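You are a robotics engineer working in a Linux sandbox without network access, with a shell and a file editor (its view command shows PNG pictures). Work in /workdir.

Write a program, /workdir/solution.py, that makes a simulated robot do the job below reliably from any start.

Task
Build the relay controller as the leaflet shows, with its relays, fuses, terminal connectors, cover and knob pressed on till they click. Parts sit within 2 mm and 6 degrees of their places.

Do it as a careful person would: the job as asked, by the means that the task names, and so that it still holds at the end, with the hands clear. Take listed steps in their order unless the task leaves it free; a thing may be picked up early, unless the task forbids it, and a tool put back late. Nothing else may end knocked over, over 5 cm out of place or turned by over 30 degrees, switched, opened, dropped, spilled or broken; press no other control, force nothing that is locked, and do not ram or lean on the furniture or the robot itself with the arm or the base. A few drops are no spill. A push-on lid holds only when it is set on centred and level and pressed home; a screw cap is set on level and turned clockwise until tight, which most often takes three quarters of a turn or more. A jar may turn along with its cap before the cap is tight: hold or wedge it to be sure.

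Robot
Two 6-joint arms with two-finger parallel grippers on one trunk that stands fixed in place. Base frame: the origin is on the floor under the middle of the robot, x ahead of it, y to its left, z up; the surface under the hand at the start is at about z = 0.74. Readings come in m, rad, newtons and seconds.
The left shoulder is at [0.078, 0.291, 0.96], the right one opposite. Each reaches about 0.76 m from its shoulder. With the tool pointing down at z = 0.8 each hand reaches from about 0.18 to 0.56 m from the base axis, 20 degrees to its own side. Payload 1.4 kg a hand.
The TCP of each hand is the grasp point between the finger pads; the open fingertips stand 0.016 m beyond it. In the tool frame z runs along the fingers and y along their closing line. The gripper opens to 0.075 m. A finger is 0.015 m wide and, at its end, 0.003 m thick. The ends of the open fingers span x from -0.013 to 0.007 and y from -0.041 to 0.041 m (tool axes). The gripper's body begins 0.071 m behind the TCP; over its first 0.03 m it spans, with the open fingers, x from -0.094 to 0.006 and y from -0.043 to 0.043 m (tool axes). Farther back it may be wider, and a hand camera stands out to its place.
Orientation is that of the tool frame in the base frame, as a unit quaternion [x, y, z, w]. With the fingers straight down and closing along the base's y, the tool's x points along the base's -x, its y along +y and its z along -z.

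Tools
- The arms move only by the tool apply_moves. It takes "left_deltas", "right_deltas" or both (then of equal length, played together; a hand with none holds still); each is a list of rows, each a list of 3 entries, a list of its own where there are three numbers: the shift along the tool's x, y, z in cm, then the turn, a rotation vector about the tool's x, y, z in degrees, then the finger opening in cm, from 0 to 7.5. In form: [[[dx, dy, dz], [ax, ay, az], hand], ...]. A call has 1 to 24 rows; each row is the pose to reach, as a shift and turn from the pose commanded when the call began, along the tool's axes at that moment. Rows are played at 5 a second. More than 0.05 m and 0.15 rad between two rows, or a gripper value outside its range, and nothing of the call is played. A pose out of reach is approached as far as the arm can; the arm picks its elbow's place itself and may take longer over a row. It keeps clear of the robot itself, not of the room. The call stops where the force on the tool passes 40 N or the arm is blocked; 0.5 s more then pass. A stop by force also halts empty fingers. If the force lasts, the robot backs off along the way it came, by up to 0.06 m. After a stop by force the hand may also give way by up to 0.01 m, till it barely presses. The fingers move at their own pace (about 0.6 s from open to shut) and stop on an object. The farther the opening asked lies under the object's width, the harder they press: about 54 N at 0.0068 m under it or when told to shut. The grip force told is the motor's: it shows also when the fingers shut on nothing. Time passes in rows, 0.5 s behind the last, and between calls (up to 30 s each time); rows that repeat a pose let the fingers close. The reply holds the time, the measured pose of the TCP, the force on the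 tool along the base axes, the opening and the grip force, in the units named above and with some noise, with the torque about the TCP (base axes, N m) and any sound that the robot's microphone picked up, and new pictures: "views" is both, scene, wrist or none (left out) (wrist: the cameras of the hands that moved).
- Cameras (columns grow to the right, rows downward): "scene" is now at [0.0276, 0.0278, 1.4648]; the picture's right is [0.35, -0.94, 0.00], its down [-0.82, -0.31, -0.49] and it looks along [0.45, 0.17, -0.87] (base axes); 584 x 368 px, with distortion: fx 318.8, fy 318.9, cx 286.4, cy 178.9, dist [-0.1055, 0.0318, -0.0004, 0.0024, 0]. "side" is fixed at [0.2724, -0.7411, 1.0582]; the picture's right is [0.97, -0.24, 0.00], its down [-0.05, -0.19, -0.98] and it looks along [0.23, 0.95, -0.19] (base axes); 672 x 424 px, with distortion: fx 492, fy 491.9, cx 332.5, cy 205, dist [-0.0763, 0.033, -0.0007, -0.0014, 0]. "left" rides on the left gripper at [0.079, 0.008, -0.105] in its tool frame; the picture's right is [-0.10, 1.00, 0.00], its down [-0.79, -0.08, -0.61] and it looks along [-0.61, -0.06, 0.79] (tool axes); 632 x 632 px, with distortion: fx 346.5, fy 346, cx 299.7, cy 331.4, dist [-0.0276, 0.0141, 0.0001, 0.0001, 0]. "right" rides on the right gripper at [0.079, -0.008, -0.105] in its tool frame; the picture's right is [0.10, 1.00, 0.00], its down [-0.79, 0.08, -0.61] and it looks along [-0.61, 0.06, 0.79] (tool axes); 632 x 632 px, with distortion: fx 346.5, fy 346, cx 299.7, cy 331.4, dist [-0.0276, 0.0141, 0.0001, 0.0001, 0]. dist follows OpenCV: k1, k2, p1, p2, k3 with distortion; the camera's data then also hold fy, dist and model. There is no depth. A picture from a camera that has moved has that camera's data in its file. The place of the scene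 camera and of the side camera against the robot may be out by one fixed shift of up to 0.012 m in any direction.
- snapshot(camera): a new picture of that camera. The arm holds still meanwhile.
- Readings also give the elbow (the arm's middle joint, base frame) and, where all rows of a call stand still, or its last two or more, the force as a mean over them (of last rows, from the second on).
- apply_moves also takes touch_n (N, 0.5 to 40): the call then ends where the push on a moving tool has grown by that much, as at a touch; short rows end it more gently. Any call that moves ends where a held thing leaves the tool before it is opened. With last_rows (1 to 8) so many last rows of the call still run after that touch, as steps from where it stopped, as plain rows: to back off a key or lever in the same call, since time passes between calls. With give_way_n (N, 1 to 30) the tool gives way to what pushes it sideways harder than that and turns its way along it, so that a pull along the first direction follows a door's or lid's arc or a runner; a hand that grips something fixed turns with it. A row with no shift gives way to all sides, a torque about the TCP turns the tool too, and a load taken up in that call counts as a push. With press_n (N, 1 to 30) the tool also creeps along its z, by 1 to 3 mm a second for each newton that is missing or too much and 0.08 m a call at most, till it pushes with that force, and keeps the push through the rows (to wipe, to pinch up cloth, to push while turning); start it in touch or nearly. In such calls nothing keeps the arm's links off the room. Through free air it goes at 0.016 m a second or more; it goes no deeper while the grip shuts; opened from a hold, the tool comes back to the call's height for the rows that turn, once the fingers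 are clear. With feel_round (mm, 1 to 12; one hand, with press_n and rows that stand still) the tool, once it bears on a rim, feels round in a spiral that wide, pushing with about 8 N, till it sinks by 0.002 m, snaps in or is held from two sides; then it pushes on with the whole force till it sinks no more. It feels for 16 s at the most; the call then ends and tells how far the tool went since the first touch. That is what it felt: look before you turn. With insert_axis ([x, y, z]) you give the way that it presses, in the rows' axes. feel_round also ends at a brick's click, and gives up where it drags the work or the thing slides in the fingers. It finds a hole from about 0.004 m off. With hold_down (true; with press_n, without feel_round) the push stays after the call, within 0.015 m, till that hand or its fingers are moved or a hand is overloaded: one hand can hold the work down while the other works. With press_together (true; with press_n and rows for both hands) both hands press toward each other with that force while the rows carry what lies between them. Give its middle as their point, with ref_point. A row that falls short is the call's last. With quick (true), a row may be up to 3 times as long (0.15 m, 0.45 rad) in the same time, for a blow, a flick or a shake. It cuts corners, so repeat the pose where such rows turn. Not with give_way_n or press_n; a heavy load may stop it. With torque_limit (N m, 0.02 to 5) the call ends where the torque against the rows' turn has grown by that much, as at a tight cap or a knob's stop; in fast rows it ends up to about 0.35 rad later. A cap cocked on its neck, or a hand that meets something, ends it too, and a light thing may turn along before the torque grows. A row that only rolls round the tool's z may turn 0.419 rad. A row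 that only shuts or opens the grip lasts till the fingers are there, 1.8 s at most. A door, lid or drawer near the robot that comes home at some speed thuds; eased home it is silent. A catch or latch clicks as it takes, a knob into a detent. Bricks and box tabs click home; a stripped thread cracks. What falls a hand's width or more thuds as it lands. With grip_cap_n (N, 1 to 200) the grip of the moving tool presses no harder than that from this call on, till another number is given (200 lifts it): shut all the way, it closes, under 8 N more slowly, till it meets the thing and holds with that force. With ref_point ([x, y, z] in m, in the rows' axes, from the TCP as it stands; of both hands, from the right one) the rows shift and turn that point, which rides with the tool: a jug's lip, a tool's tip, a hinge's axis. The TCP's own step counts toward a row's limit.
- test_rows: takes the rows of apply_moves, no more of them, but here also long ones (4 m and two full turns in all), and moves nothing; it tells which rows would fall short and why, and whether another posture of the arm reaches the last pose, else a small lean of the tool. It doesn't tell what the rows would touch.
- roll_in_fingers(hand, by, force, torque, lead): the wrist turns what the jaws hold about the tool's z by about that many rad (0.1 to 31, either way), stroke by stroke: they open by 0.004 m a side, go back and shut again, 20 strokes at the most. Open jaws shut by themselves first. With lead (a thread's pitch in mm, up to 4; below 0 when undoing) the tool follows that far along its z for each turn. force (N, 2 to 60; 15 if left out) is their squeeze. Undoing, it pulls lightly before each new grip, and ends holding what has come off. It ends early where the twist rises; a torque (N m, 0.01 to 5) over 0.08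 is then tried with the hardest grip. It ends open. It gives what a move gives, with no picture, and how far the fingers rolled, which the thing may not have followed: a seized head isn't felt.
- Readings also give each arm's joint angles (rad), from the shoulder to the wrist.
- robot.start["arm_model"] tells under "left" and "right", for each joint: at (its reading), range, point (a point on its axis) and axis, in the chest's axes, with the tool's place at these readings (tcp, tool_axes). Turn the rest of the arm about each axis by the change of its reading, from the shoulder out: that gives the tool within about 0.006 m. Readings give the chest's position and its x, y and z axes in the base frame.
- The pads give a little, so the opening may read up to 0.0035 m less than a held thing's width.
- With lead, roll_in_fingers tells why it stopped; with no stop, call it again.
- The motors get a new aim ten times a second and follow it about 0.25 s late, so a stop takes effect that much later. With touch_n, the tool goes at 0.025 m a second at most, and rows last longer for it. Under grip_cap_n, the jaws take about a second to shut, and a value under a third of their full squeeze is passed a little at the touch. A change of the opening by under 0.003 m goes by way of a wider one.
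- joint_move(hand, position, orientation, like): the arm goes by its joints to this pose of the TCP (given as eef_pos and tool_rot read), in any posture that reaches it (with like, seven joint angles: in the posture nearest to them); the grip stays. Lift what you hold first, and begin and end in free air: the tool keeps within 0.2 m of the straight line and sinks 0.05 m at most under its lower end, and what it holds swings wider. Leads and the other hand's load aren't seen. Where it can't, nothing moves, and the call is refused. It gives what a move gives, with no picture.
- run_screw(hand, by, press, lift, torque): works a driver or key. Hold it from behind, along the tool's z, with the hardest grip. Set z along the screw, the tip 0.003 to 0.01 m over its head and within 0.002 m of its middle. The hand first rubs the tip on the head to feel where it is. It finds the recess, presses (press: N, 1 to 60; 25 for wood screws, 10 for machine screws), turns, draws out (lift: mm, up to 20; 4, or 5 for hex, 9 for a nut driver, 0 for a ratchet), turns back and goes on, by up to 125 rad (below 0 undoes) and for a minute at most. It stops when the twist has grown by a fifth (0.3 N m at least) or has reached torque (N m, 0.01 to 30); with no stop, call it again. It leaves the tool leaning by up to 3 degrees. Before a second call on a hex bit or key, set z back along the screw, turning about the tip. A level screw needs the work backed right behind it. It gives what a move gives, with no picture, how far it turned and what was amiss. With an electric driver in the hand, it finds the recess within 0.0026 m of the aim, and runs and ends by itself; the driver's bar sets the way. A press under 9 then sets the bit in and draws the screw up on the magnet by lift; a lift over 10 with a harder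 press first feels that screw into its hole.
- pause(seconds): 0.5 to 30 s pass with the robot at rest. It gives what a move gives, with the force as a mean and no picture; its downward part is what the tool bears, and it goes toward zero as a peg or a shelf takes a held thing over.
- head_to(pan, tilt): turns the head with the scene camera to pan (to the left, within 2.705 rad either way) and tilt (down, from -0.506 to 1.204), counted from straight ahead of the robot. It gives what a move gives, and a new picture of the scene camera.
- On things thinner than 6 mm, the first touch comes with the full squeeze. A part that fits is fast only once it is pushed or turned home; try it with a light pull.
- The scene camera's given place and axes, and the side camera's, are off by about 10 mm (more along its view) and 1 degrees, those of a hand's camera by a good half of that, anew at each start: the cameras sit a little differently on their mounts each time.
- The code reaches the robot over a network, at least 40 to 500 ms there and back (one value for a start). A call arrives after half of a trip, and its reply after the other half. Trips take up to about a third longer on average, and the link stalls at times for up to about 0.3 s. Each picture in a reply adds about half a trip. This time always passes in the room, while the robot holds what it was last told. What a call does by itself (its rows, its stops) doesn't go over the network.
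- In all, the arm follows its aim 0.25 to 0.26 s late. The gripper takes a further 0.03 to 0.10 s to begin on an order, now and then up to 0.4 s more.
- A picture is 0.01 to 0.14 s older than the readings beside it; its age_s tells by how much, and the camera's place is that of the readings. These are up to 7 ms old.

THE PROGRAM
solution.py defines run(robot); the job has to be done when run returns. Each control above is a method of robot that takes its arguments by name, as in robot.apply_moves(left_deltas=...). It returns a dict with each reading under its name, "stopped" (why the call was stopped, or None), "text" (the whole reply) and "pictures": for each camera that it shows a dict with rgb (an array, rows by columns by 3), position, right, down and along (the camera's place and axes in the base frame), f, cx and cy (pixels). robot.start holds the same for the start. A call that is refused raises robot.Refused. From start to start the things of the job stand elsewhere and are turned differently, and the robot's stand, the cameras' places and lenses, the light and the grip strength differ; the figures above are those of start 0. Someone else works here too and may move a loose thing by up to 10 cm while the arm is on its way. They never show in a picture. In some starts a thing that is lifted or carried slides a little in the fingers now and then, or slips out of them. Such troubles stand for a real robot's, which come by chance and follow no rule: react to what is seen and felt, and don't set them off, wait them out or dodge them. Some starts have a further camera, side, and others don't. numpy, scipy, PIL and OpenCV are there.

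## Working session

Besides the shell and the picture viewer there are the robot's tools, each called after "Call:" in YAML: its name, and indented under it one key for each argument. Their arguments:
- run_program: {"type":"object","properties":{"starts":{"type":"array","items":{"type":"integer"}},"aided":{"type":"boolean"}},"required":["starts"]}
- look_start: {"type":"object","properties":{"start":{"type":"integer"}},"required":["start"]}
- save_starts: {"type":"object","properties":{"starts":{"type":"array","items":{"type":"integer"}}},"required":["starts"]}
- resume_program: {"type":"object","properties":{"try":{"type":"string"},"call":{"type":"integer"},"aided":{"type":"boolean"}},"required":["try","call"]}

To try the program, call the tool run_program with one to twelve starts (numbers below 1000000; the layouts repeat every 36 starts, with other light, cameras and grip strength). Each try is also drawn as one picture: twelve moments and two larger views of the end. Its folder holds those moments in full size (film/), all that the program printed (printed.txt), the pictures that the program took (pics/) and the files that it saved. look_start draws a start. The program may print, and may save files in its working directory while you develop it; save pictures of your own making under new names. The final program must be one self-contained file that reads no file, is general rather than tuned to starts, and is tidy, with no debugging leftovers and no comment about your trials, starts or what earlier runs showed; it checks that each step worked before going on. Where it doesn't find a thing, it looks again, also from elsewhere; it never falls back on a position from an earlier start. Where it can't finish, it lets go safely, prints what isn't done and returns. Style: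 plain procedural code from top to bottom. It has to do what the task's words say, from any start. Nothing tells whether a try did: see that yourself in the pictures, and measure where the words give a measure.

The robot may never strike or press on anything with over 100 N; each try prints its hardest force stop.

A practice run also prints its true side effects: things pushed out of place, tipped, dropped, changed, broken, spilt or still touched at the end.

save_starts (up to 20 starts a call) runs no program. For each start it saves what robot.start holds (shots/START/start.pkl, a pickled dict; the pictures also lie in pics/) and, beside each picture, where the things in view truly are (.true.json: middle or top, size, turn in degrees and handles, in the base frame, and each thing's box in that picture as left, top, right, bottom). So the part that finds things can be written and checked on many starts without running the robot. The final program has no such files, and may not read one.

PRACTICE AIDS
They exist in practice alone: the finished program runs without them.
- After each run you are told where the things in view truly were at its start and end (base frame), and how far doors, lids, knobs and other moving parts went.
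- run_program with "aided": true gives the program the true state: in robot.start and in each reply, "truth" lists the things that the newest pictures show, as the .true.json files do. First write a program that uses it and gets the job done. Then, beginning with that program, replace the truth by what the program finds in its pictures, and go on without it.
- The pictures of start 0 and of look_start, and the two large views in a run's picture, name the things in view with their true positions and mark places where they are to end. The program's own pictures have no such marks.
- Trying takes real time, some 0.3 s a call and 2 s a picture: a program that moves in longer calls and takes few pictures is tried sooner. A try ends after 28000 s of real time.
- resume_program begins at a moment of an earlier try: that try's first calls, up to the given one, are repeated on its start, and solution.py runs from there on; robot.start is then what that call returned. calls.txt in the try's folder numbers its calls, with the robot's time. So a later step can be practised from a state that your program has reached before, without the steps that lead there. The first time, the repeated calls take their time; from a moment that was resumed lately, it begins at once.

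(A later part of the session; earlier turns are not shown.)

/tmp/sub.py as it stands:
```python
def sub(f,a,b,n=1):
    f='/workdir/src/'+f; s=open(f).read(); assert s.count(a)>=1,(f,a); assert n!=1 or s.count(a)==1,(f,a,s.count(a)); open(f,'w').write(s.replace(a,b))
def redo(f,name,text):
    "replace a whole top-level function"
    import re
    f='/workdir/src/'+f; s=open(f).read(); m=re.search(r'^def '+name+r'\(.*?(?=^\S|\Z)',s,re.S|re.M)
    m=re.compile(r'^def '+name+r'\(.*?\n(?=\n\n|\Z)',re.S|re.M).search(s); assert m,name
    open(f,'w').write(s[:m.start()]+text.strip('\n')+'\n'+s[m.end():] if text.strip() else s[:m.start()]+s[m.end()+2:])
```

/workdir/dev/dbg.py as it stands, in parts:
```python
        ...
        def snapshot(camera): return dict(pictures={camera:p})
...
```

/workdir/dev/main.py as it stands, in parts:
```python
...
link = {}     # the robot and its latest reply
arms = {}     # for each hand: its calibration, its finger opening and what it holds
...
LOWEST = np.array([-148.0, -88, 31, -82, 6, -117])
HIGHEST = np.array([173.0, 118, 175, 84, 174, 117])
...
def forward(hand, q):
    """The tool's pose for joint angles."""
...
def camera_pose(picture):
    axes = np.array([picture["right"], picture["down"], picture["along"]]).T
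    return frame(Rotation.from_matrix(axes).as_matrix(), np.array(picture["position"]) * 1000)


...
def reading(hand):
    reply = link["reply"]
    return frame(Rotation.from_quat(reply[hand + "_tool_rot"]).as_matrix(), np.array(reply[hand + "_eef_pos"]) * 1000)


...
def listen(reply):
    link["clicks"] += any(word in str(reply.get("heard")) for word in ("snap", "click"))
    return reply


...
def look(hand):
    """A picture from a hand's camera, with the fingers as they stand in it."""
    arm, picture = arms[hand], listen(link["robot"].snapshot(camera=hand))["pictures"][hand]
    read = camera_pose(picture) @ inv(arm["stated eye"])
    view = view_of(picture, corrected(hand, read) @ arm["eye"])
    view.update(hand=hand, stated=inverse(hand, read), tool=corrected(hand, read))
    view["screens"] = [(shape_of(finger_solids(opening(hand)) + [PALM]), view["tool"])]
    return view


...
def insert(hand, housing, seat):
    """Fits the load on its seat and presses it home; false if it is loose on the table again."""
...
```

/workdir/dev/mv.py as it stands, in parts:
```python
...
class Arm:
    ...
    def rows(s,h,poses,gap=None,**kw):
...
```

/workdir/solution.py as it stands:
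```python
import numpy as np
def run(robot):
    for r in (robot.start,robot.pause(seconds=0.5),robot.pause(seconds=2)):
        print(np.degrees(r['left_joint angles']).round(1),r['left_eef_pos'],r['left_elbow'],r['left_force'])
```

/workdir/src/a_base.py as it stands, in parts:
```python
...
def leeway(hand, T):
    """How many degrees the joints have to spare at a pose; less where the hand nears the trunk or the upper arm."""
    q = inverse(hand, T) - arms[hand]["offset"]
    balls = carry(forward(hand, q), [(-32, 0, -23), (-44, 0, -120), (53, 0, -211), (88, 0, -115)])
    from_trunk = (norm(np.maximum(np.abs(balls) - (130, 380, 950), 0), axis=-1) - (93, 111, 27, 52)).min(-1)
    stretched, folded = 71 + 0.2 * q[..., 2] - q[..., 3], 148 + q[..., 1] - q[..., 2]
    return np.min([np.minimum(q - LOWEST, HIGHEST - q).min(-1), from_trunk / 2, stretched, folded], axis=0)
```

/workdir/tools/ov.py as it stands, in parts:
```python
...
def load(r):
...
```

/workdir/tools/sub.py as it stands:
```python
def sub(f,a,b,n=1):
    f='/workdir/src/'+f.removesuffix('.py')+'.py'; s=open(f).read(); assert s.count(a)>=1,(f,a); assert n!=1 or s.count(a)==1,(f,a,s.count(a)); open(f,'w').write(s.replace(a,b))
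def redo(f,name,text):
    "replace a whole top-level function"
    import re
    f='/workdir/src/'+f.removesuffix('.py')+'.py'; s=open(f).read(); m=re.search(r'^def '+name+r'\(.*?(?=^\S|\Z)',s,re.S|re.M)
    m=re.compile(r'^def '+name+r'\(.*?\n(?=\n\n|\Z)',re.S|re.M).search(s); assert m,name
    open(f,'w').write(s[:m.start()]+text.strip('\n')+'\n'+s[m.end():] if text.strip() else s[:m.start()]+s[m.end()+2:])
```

```bash
cd /workdir; export OMP_NUM_THREADS=1; cat tools/plantest.py | head -60; cat devsol.py; cat dev/wrap.py | head -120; cat build.sh
```

```text
import sys;sys.path.insert(0,'/workdir/dev')
from dbg import *
import lay
def world(s,rng):
    things.clear();tr=lay.things(s)
    for h in SIDE: arms[h]=dict(offset=np.zeros(6))
    for t in from_truth(tr):
        k=t['kind'];sh=t['shape']
        if t['tilt']>30:
            hgt=2*(t['centre'][2]-740);ext=sh['high']-sh['low']
            rest=RESTS[rng.integers(1,3) if abs(hgt-ext[0])<abs(hgt-ext[1])+.5 or 'fuse' in k else rng.integers(3,5)]
            t['pose']=resting(sh,turn(Z,heading(t['pose'][:2,0])+90*rng.integers(4))@rest,t['centre'],740)
        elif k in PAINTS: t['pose'][2,3]=max(740,t['centre'][2]-sh['high'][2]/2-.6)
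        things.append(t)
    far=max(t['centre'][0] for t in things);lf=[t for t in tr if t['name']=='leaflet']
    c=np.array(lf[0]['centre'])*1000 if lf else np.array([far+140,200,0]);things.append(dict(kind='leaflet',shape=shape_of([slab(0,0,45,175,(0,260),WHITE)],50),pose=shift(c[0],c[1],740)))
    ty=first('tray')['centre'];link['table']=ConvexHull(lattice([ty[0]-220,ty[0]+500],[ty[1]-270,ty[1]+850])).equations
def trial(s,verbose=False):
    rng=np.random.default_rng(s);world(s,rng);t0=time.time();log=[];moves=0
    def bring(t,goals,gc,fitting=True):
        nonlocal moves
        tag=''
        for i in range(5):
            p=plan(t,goals,gc,fitting)
            if p is None:
                gs=np.array([g[0] for g in grips_at_rest(t['kind'],rest_of(t['pose']),True)]);lw=max(leeway(h,t['pose']@gs).max() for h in SIDE)
                log.append(f"FAIL {t['kind']} at {t['pose'][:2,3].round()} z{t['pose'][2,2]:.0f} yaw{heading(t['pose'][:2,0]):.0f} lee{lw:.0f} '{tag}'");t['pose']=goals[0];return False
            T=t['pose']@p['grip'];tag+=f"{p['hand'][0]}{slant(T[:3,2],-UP):.0f}"+('L' if abs(T[2,1])>.1 else '')+('' if p['margins'].min()>=3 else '!');t['pose']=p['target'];moves+=1
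            if p['goal'] is not None: log.append(t['kind'][:3]+':'+tag);return True
        log.append('LOOP '+t['kind'])
    H=first('housing');sites,c=best_sites(H);here=site_costs(H,H['pose'][None])[0];log.append(f'site {c[0]:.0f} {here:.0f}')
    if c[0]>1e3: return print(s,'NO SITE')
    site=sites[0] if here>c[0]+20 else H['pose']
    for t in list(things):
        if t is not H and distance_to_zone(site,outskirts(t))==0:
            g=free_places(t,relief(t),[rest_of(t['pose'])],lambda sp:distance_to_zone(site,np.c_[sp,0*sp[:,0]][:,None])>np.ptp(t['shape']['corners'],axis=0).max()/2+20);log.append('CLEAR');bring(t,g,norm(g[:,:2,3]-(330,250),axis=1)/30,False)
    if here>c[0]+20: bring(H,site[None],c[:1],False)
    for step in STEPS:
        for kind,seats in step:
            ts=[t for t in things if t['kind']==kind]
            if not ts: continue
            t=min(ts,key=lambda t:norm(t['pose'][:2,3]-H['pose'][:2,3]));bring(t,H['pose']@seats,np.zeros(len(seats)))
            things[:]=[x for x in things if x is not t];H['shape']=joined(H['shape'],t['shape'],seats[0])
    print(s,moves,f'{time.time()-t0:.0f}s',' '.join(l for l in log if verbose or any(c in l for c in 'FL![') or 'site' in l),flush=True)
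if __name__=='__main__':
    for s in sys.argv[1:]: trial(int(s),len(sys.argv)<4)
import sys; sys.path.insert(0,'/workdir/dev')
import wrap
def run(robot): wrap.run(robot)
"""Development wrapper: logs what dev/main.py does, keeps fits for overlays and states for resuming."""
import os
os.environ['OMP_NUM_THREADS']=os.environ['OPENBLAS_NUM_THREADS']='1'
import sys,pickle,time,traceback,copy
sys.path[:0]=['/workdir/dev','/workdir/tools']
import numpy as np,cv2
cv2.setNumThreads(1)
import main as M
from main import *
np.set_printoptions(precision=1,suppress=True,linewidth=200)
S=dict(n=0,depth=0,log=None,fits=None,shapes={},truth=None,views=0)
def log(*a):
    S['log'].write(f"{S['n']:4d} {link['reply']['clock'] if 'reply' in link else 0:6.1f} "+'  '*S['depth']+' '.join(map(str,a))+'\n');S['log'].flush()
def P(T):
    T=np.asarray(T);r=rest_of(T);k=[i for i in range(6) if np.allclose(RESTS[i],r)][0]
    return f"({T[0,3]:.1f},{T[1,3]:.1f},{T[2,3]:.1f} y{heading((T@inv(r))[:2,0]):.1f}"+(f" rest{k}" if k else '')+(f" t{slant(T[2,:3],r[2,:3]):.1f}" if slant(T[2,:3],r[2,:3])>.05 else '')+")"
def name(shape):
    for k,s in SHAPES.items():
        if s is shape: return k
    return 'unit' if len(shape['solids'])>20 else f"shape{len(shape['solids'])}"
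def short(v):
        if 'kind' in v and 'pose' in v: return f"<{v['kind']} {P(v['pose'])}>"
        if 'image' in v: return f"view{v.get('n')}"
        if 'solids' in v: return name(v)
        if 'share' in v: return f"share {v['share']:.2f} "+(P(v['pose']) if 'pose' in v else '')
        if 'grip' in v and 'target' in v: return f"[{v['hand']} w{v['width']} grip{untwist(inv(DOWN)@v['grip'])[3:]}@{v['grip'][:3,3]} ->{P(v['target'])} cost 0 goal {v['goal']} margins {v['margins']}]"
        return 'dict'
    if isinstance(v,np.ndarray):
        return P(v) if v.shape==(4,4) else str(v) if v.size<=12 else f'array{v.shape}'
    if isinstance(v,(list,tuple)): return '['+' '.join(short(x) for x in v)+']' if len(v)<7 else f'list{len(v)}'
    if isinstance(v,float): return f'{v:.2f}'
    return str(v)
class Proxy:
    def __init__(s,r): s._r=r;s.start=r.start;s.Refused=r.Refused
    def __getattr__(s,k):
        f=getattr(s._r,k)
        def call(**kw):
            S['n']+=1
            try: r=f(**kw)
            except s.Refused as e: log('REFUSED',k,e);raise
            h=[x[:-7] for x in kw if x.endswith('_deltas')]
            odd={a:b for a,b in r.items() if b and (a in('stopped','heard') or 'reach' in a)}
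            if h:
                F=np.array(r[h[0]+'_force'])
                S['calls'].write(f"{S['n']} {r['clock']:.1f} {h[0]} rows {len(kw[h[0]+'_deltas'])} F{F} gap {r[h[0]+'_finger_gap']*1000:.1f} pos {np.array(r[h[0]+'_eef_pos'])*1000} {odd or ''}\n");S['calls'].flush()
            if odd: log('!!',odd,np.array(r[h[0]+'_force']) if h else '')
            if r.get('truth') and r.get('pictures'): S['truth']=r['truth']
            return r
        return call
def traced(n,enter=False,args=True,extra=None):
    f=getattr(M,n)
    def g(*a,**k):
        t=time.process_time();txt=' '.join(short(x) for x in a) if args is True else ' '.join(short(a[i]) for i in args if i<len(a))
        if enter: log(n,txt);S['depth']+=1
        try: r=f(*a,**k)
        finally: S['depth']-=enter
        dt=time.process_time()-t
        log(('=' if enter else n+' '+txt+' ->'),short(r),extra(r,*a) if extra else '',f'[{dt:.1f}s]' if dt>1.5 and not enter else '')
        return r
    setattr(M,n,g)
def keep(tag,view,shape,pose,share):
    if id(shape) not in S['shapes']: S['shapes'][id(shape)]=shape;pickle.dump(('shape',id(shape),shape),S['fits'])
    pickle.dump(('fit',view['n'],tag,id(shape),pose,share),S['fits']);S['fits'].flush()
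def numbered(n):
    f=getattr(M,n)
    def g(*a):
        v=f(*a);v['n']=S['n']
        pickle.dump(('view',S['n'],{k:x for k,x in v.items() if k not in('image','tint','labels','screens')},opening(v['hand']) if v['hand'] else 0,S['truth']),S['fits']);S['fits'].flush();S['truth']=None
        return v
    setattr(M,n,g)
def kept(n,shape_at=1):
    f=getattr(M,n)
    def g(*a,**k):
        S['inside']=S.get('inside',0)+1
        try: r=f(*a,**k)
        finally: S['inside']-=1
        b=r[0] if isinstance(r,list) else r;sh=a[shape_at];sh=SHAPES[sh] if isinstance(sh,str) else sh
        if not S['inside']:
            keep(n,a[0],sh,b['pose'],b['share'])
            log(' ',n,f"view{a[0]['n']}",name(sh),short(b),untwist(inv(a[2])@b['pose']) if n in('fit','refit') else [f"{x['merit']:.2f}" for x in r[:3]] if isinstance(r,list) else '')
        return r
    setattr(M,n,g)
def checkpoint(n):
    f=getattr(M,n)
    def g(*a):
        pickle.dump((arms,things,{k:v for k,v in link.items() if k not in('robot','reply')},S['done'],{id(s):k for k,s in SHAPES.items()},[id(t['shape']) for t in things]),open(f"state{S['n']}.pkl",'wb'))
        log('CHECKPOINT',S['n']);r=f(*a);S['done']+=n=='mount'
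        return r
    setattr(M,n,g)
def setup():
    S.update(log=open('log.txt','w'),calls=open('moves.txt','w'),fits=open('fits.pkl','wb'),done=0)
    numbered('look');numbered('overview')
    for n in('fit','refit','best_fit','identify'): kept(n)
    for n,a in TRACE_ENTER.items():
        if hasattr(M,n): traced(n,True,a)
    for n,a in TRACE.items():
        if hasattr(M,n): traced(n,False,a)
    traced('solve_calibration',False,(),lambda r,*a:' '.join(f"{h} {arms[h]['offset']} {untwist(inv(arms[h]['stated eye'])@arms[h]['eye'])}" for h in SIDE)+f" head {untwist(link['head'])}")
    traced('notice',False,(0,),lambda r,*a:'| '+', '.join(f"{t['kind'][:8]}{'' if t.get('sure',1) else '?'}({middle_of(t)[0]:.0f},{middle_of(t)[1]:.0f})" for t in things) if not a[0]['hand'] else '')
    checkpoint('mount');checkpoint('place_housing')
TRACE_ENTER=dict(work_loose=(),touch_tray=(),make_sure=(),get_ready=(),approach=(),press=(),hover=(),place_housing=(),mount=(0,),locate=True,inspect=True,take=(0,),set_down=True,insert=(0,),engage=(0,),push_home=(0,),clear_away=(0,),withdraw=())
TRACE=dict(plan=(0,),held_misfit=(),seated_lift=(),lost=True,let_go=(),find_fingers=True,yellow_end=(),best_sites=())
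def run(robot,resume=None,then=None):
    setup();robot=Proxy(robot)
    if resume:
        folder,n=resume;S['n']=n;a,t,l,done,names,ids=pickle.load(open(f'/workdir/runs/{folder}/state{n}.pkl','rb'))
        for x,i in zip(t,ids):
            if i in names: x['shape']=SHAPES[names[i]]
        def begin(robot):
            arms.update(a);things[:]=t;link.update(l,robot=robot,reply=robot.pause(seconds=0.5))
        M.begin=begin;M.get_ready=lambda:None;S['done']=done
        if done or resume_placed(folder,n):
            M.place_housing=lambda:known('housing')[0];M.STEPS[:]=[[x for s in M.STEPS for x in s][done:]]
    try:
        if then: M.begin(robot);then(robot)
        else: M.run(robot)
    except Exception: log(traceback.format_exc());print(traceback.format_exc()[-700:])
    log('END cpu',round(time.process_time()));print('calls',S['n'],'clock',link['reply']['clock'],'cpu',round(time.process_time()))
def resume_placed(folder,n):
#!/bin/bash
cd /workdir; cat src/[a-z]_*.py > dev/main.py
```

```bash
cd /workdir; export OMP_NUM_THREADS=1; (python tools/plantest.py 0 4 19 33 8 > /tmp/pt_before.txt 2>&1); cp -r src src_044; python - <<'E'
import sys; sys.path.insert(0,'tools')
from sub import *
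sub('a_base','''    stretched, folded = 71 + 0.2 * q[..., 2] - q[..., 3], 148 + q[..., 1] - q[..., 2]
    return np.min([np.minimum(q - LOWEST, HIGHEST - q).min(-1), from_trunk / 2, stretched, folded], axis=0)''','''    elbow = q[..., 2]
    limits = [(elbow - LOWEST[2]) / 2, 71 + 0.2 * elbow - q[..., 3], 148 + q[..., 1] - elbow, from_trunk / 2]
    return np.min([np.minimum(q - LOWEST, HIGHEST - q).min(-1), *limits], axis=0)''')
E
./build.sh; python tools/plantest.py 0 4 19 33 8 > /tmp/pt_after.txt 2>&1; cat /tmp/pt_before.txt; echo; cat /tmp/pt_after.txt
```

```text
0 20 4s site 77 160226 CLEAR
4 23 8s site 40 150093 gre:r55!l0
19 22 6s site 12 160083 cov:l38Ll0
33 25 6s site 47 150125 CLEAR
8 22 4s site 24 150087

0 20 4s site 77 160226 CLEAR
4 23 8s site 54 150093 gre:r55!l0
19 22 6s site 12 160083 cov:l25Ll0
33 25 6s site 47 150125 CLEAR
8 22 3s site 24 150087
```

```bash
cd /workdir; ls runs | tail -30 | tr '\n' ' '; echo; awk '$1>=668 && $1<=700' runs/042_start260/log.txt | cut -c1-230 | head -50
```

```text
036_start180 036_start182 036_start184 036_start195 036_start196 036_start199 036_start201 036_start207 036_start213 036_start214 037_start137 038_start137 039_start137 040_start226 040_start245 041_start245 042_start253 042_start255 042_start257 042_start258 042_start259 042_start260 042_start261 042_start263 042_start264 042_start265 042_start266 042_start269 043_start263 044_start260 
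 668 1351.4         fit view668 cover share 0.99 (569.5,515.0,741.2 y60.0 t0.2) [ 5.7  3.4  1.2  0.2 -0.  -0.5]
 668 1351.4       notice view668 -> [<cover (569.5,515.0,740.0 y60.0)>]  
 668 1351.4     = True  
 668 1351.4   = <cover (569.5,515.0,740.0 y60.0)>  
 668 1351.4   plan <cover (569.5,515.0,740.0 y60.0)> -> [left w54 grip[  0. -20.   0.]@[-3.   0.  40.1] ->(327.0,616.8,756.0 y140.2) cost 0 goal 0 margins [10  6]]  
 668 1351.4   take <cover (569.5,515.0,740.0 y60.0)>
 671 1355.9     !! {'stopped': 'stopped in row 9 (left hand): the force on the tool passed its limit at 40 N (the readings are from after the stop); the commanded pose is now the measured one'} [-5.6 -0.9 -1.3]
 672 1358.3       refit view672 cover share 0.39 (584.6,516.7,743.8 y60.5 t0.5) [  9.  -12.2   3.8   0.4  -0.4   0.5]
 676 1362.3       refit view676 cover share 0.71 (583.1,523.9,741.3 y60.7 t0.3) [14.5 -7.3  1.3  0.2 -0.2  0.7]
 676 1362.3   = False  
 676 1362.3   locate cover
 676 1362.3     inspect <cover (569.5,515.0,740.0 y60.0)> 1
 678 1365.2         fit view678 cover share 0.03 (572.2,511.1,739.0 y57.7 t0.2) [-2.1 -4.2 -1.   0.1 -0.2 -2.3]
 678 1365.2         best_fit view678 cover share 0.09 (783.0,583.2,729.6 y92.8 t0.6) 
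 678 1365.2         fit view678 unit share 0.03 (331.1,619.1,739.1 y135.8 t0.3) [-1.7 -4.4 -0.9  0.3 -0.1 -4.3]
 678 1365.2         best_fit view678 unit share 0.79 (287.3,601.5,726.5 y139.4 t5.3) 
 678 1365.2       notice view678 -> [<housing (287.3,601.5,740.0 y139.4)> <grey connector (489.4,440.8,740.0 y0.0)> <grey connector (606.2,343.3,740.0 y0.0)> <relay (509.0,495.5,740.0 y0.0)> <knob (369.5,520.3,740.0 y0.0)>]  [1.5s
 678 1365.2         identify view678 relay share 0.20 (507.0,507.1,754.6 y55.1 rest3 t1.0) ['6.66', '6.64', '6.64']
 678 1365.2     = False  
 678 1365.2     inspect <cover (569.5,515.0,740.0 y60.0)> 2
 680 1371.7         fit view680 cover share 0.95 (571.6,519.5,741.1 y60.4 t0.1) [ 4.9  0.5  1.1  0.  -0.1  0.5]
 680 1371.7       notice view680 -> [<cover (571.6,519.5,740.0 y60.4)>]  
 680 1371.7     = True  
 680 1371.7   = <cover (571.6,519.5,740.0 y60.4)>  
 680 1371.7   plan <cover (571.6,519.5,740.0 y60.4)> -> [left w54 grip[  0. -32.   0.]@[-4.2  0.  39.6] ->(427.0,238.0,740.0 y-60.0) cost 0 goal None margins [10 10]]  
 680 1371.7   take <cover (571.6,519.5,740.0 y60.4)>
 685 1382.2       refit view685 cover share 0.75 (573.0,517.1,739.3 y60.5 t0.5) [-1.4 -2.5 -0.7  0.1 -0.5  0.1]
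 689 1390.7   = True  
 689 1390.7   set_down left (427.0,238.0,740.0 y-60.0) 10
 693 1400.3       refit view693 cover share 0.86 (430.5,235.0,769.5 y-59.5 t1.2) [ 0.8 -0.  -0.1  0.1  0.2  0.4]
 699 1412.0     let_go  -> <cover (427.6,238.7,740.2 y-59.8 t0.4)>  
 699 1412.0   = True  
 699 1412.0   locate cover
 699 1412.0     inspect <cover (427.0,238.0,740.0 y-60.0)> 0
```

```bash
cd /workdir; export OMP_NUM_THREADS=1; cat > /tmp/still.py <<'E'
import sys,pickle,re,glob,numpy as np
sys.path.insert(0,'/workdir/dev')
from main import *
alld=[]
for run in sorted(glob.glob('/workdir/runs/042_*')):
    mv={}
    for l in open(run+'/moves.txt'):
        m=re.match(r'(\d+) \S+ (\w+) rows.* pos \[([^\]]*)\]',l)
        if m: mv[int(m[1])]=(m[2],np.array(m[3].split(),float))
    f=open(run+'/fits.pkl','rb');d=[]
    while True:
        try: x=pickle.load(f)
        except EOFError: break
        if x[0]=='view' and x[2]['hand'] and x[1]-1 in mv and mv[x[1]-1][0]==x[2]['hand']:
            p=forward(x[2]['hand'],x[2]['stated'])[:3,3];d.append((norm(p-mv[x[1]-1][1]),x[1]))
    d.sort(reverse=True);alld+=[a for a,_ in d]
    print(run[-3:],len(d),[(round(a,1),n) for a,n in d[:5]])
print(np.percentile(alld,[50,90,99]))
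E
python /tmp/still.py; awk '$1>=674 && $1<=681' runs/042_start260/moves.txt
```

```text
253 142 [(np.float64(2.0), 273), (np.float64(1.5), 567), (np.float64(1.3), 197), (np.float64(1.1), 380), (np.float64(1.1), 37)]
255 151 [(np.float64(1.8), 341), (np.float64(1.3), 692), (np.float64(1.2), 32), (np.float64(1.2), 612), (np.float64(1.1), 39)]
257 101 [(np.float64(1.2), 39), (np.float64(1.2), 37), (np.float64(1.1), 143), (np.float64(1.0), 321), (np.float64(0.9), 4)]
258 153 [(np.float64(2.0), 332), (np.float64(1.9), 447), (np.float64(1.7), 464), (np.float64(1.7), 326), (np.float64(1.7), 311)]
259 171 [(np.float64(1.8), 37), (np.float64(1.7), 39), (np.float64(1.7), 359), (np.float64(1.6), 367), (np.float64(1.6), 405)]
260 162 [(np.float64(15.6), 672), (np.float64(3.8), 676), (np.float64(3.6), 678), (np.float64(2.4), 398), (np.float64(1.8), 737)]
261 146 [(np.float64(1.7), 27), (np.float64(1.2), 699), (np.float64(1.1), 37), (np.float64(1.1), 410), (np.float64(1.1), 339)]
263 132 [(np.float64(1.5), 40), (np.float64(1.3), 38), (np.float64(1.2), 36), (np.float64(1.1), 283), (np.float64(1.1), 4)]
264 156 [(np.float64(2.0), 39), (np.float64(1.8), 515), (np.float64(1.7), 36), (np.float64(1.6), 456), (np.float64(1.4), 282)]
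265 150 [(np.float64(1.2), 40), (np.float64(1.0), 396), (np.float64(1.0), 653), (np.float64(1.0), 38), (np.float64(1.0), 425)]
266 158 [(np.float64(1.8), 463), (np.float64(1.7), 467), (np.float64(1.6), 520), (np.float64(1.5), 445), (np.float64(1.4), 385)]
269 155 [(np.float64(1.9), 231), (np.float64(1.6), 92), (np.float64(1.6), 476), (np.float64(1.6), 280), (np.float64(1.5), 221)]
[0.55526791 1.15924166 1.68488705]
674 1361.1 left rows 2 F[-4.1 -1.9 -1.7] gap 71.9 pos [598.5 512.1 862.7] 
675 1362.3 left rows 2 F[8.2 1.6 0.6] gap 71.9 pos [589.3 510.5 855.2] 
677 1365.2 left rows 8 F[6.4 1.6 0.6] gap 74.5 pos [547.6 429.7 902.5] 
679 1371.7 left rows 15 F[1.2 0.2 0.1] gap 74.5 pos [512.8 544.5 924.6] 
681 1376.3 left rows 15 F[-0.8 -0.2  0.4] gap 71.9 pos [564.7 502.7 858.1] 
```

```bash
cd /workdir; export OMP_NUM_THREADS=1; python - <<'E'
import sys; sys.path.insert(0,'tools')
from sub import *
sub('d_motion','''    """A picture from a hand's camera, with the fingers as they stand in it."""
    arm, picture = arms[hand], listen(link["robot"].snapshot(camera=hand))["pictures"][hand]
    read = camera_pose(picture) @ inv(arm["stated eye"])
''','''    """A picture from a hand's camera once it has come to rest, with the fingers as they stand in it."""
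    arm = arms[hand]
    for _ in range(4):
        picture = listen(link["robot"].snapshot(camera=hand))["pictures"][hand]
        read = camera_pose(picture) @ inv(arm["stated eye"])
        if norm((read - reading(hand))[:3, 3]) < 2.5:
            break
        link["reply"] = listen(link["robot"].pause(seconds=1))
''')
E
./build.sh; cp devsol.py solution.py; python -c "import sys; sys.path.insert(0,'dev'); import main"
```

```text
(no output)
```

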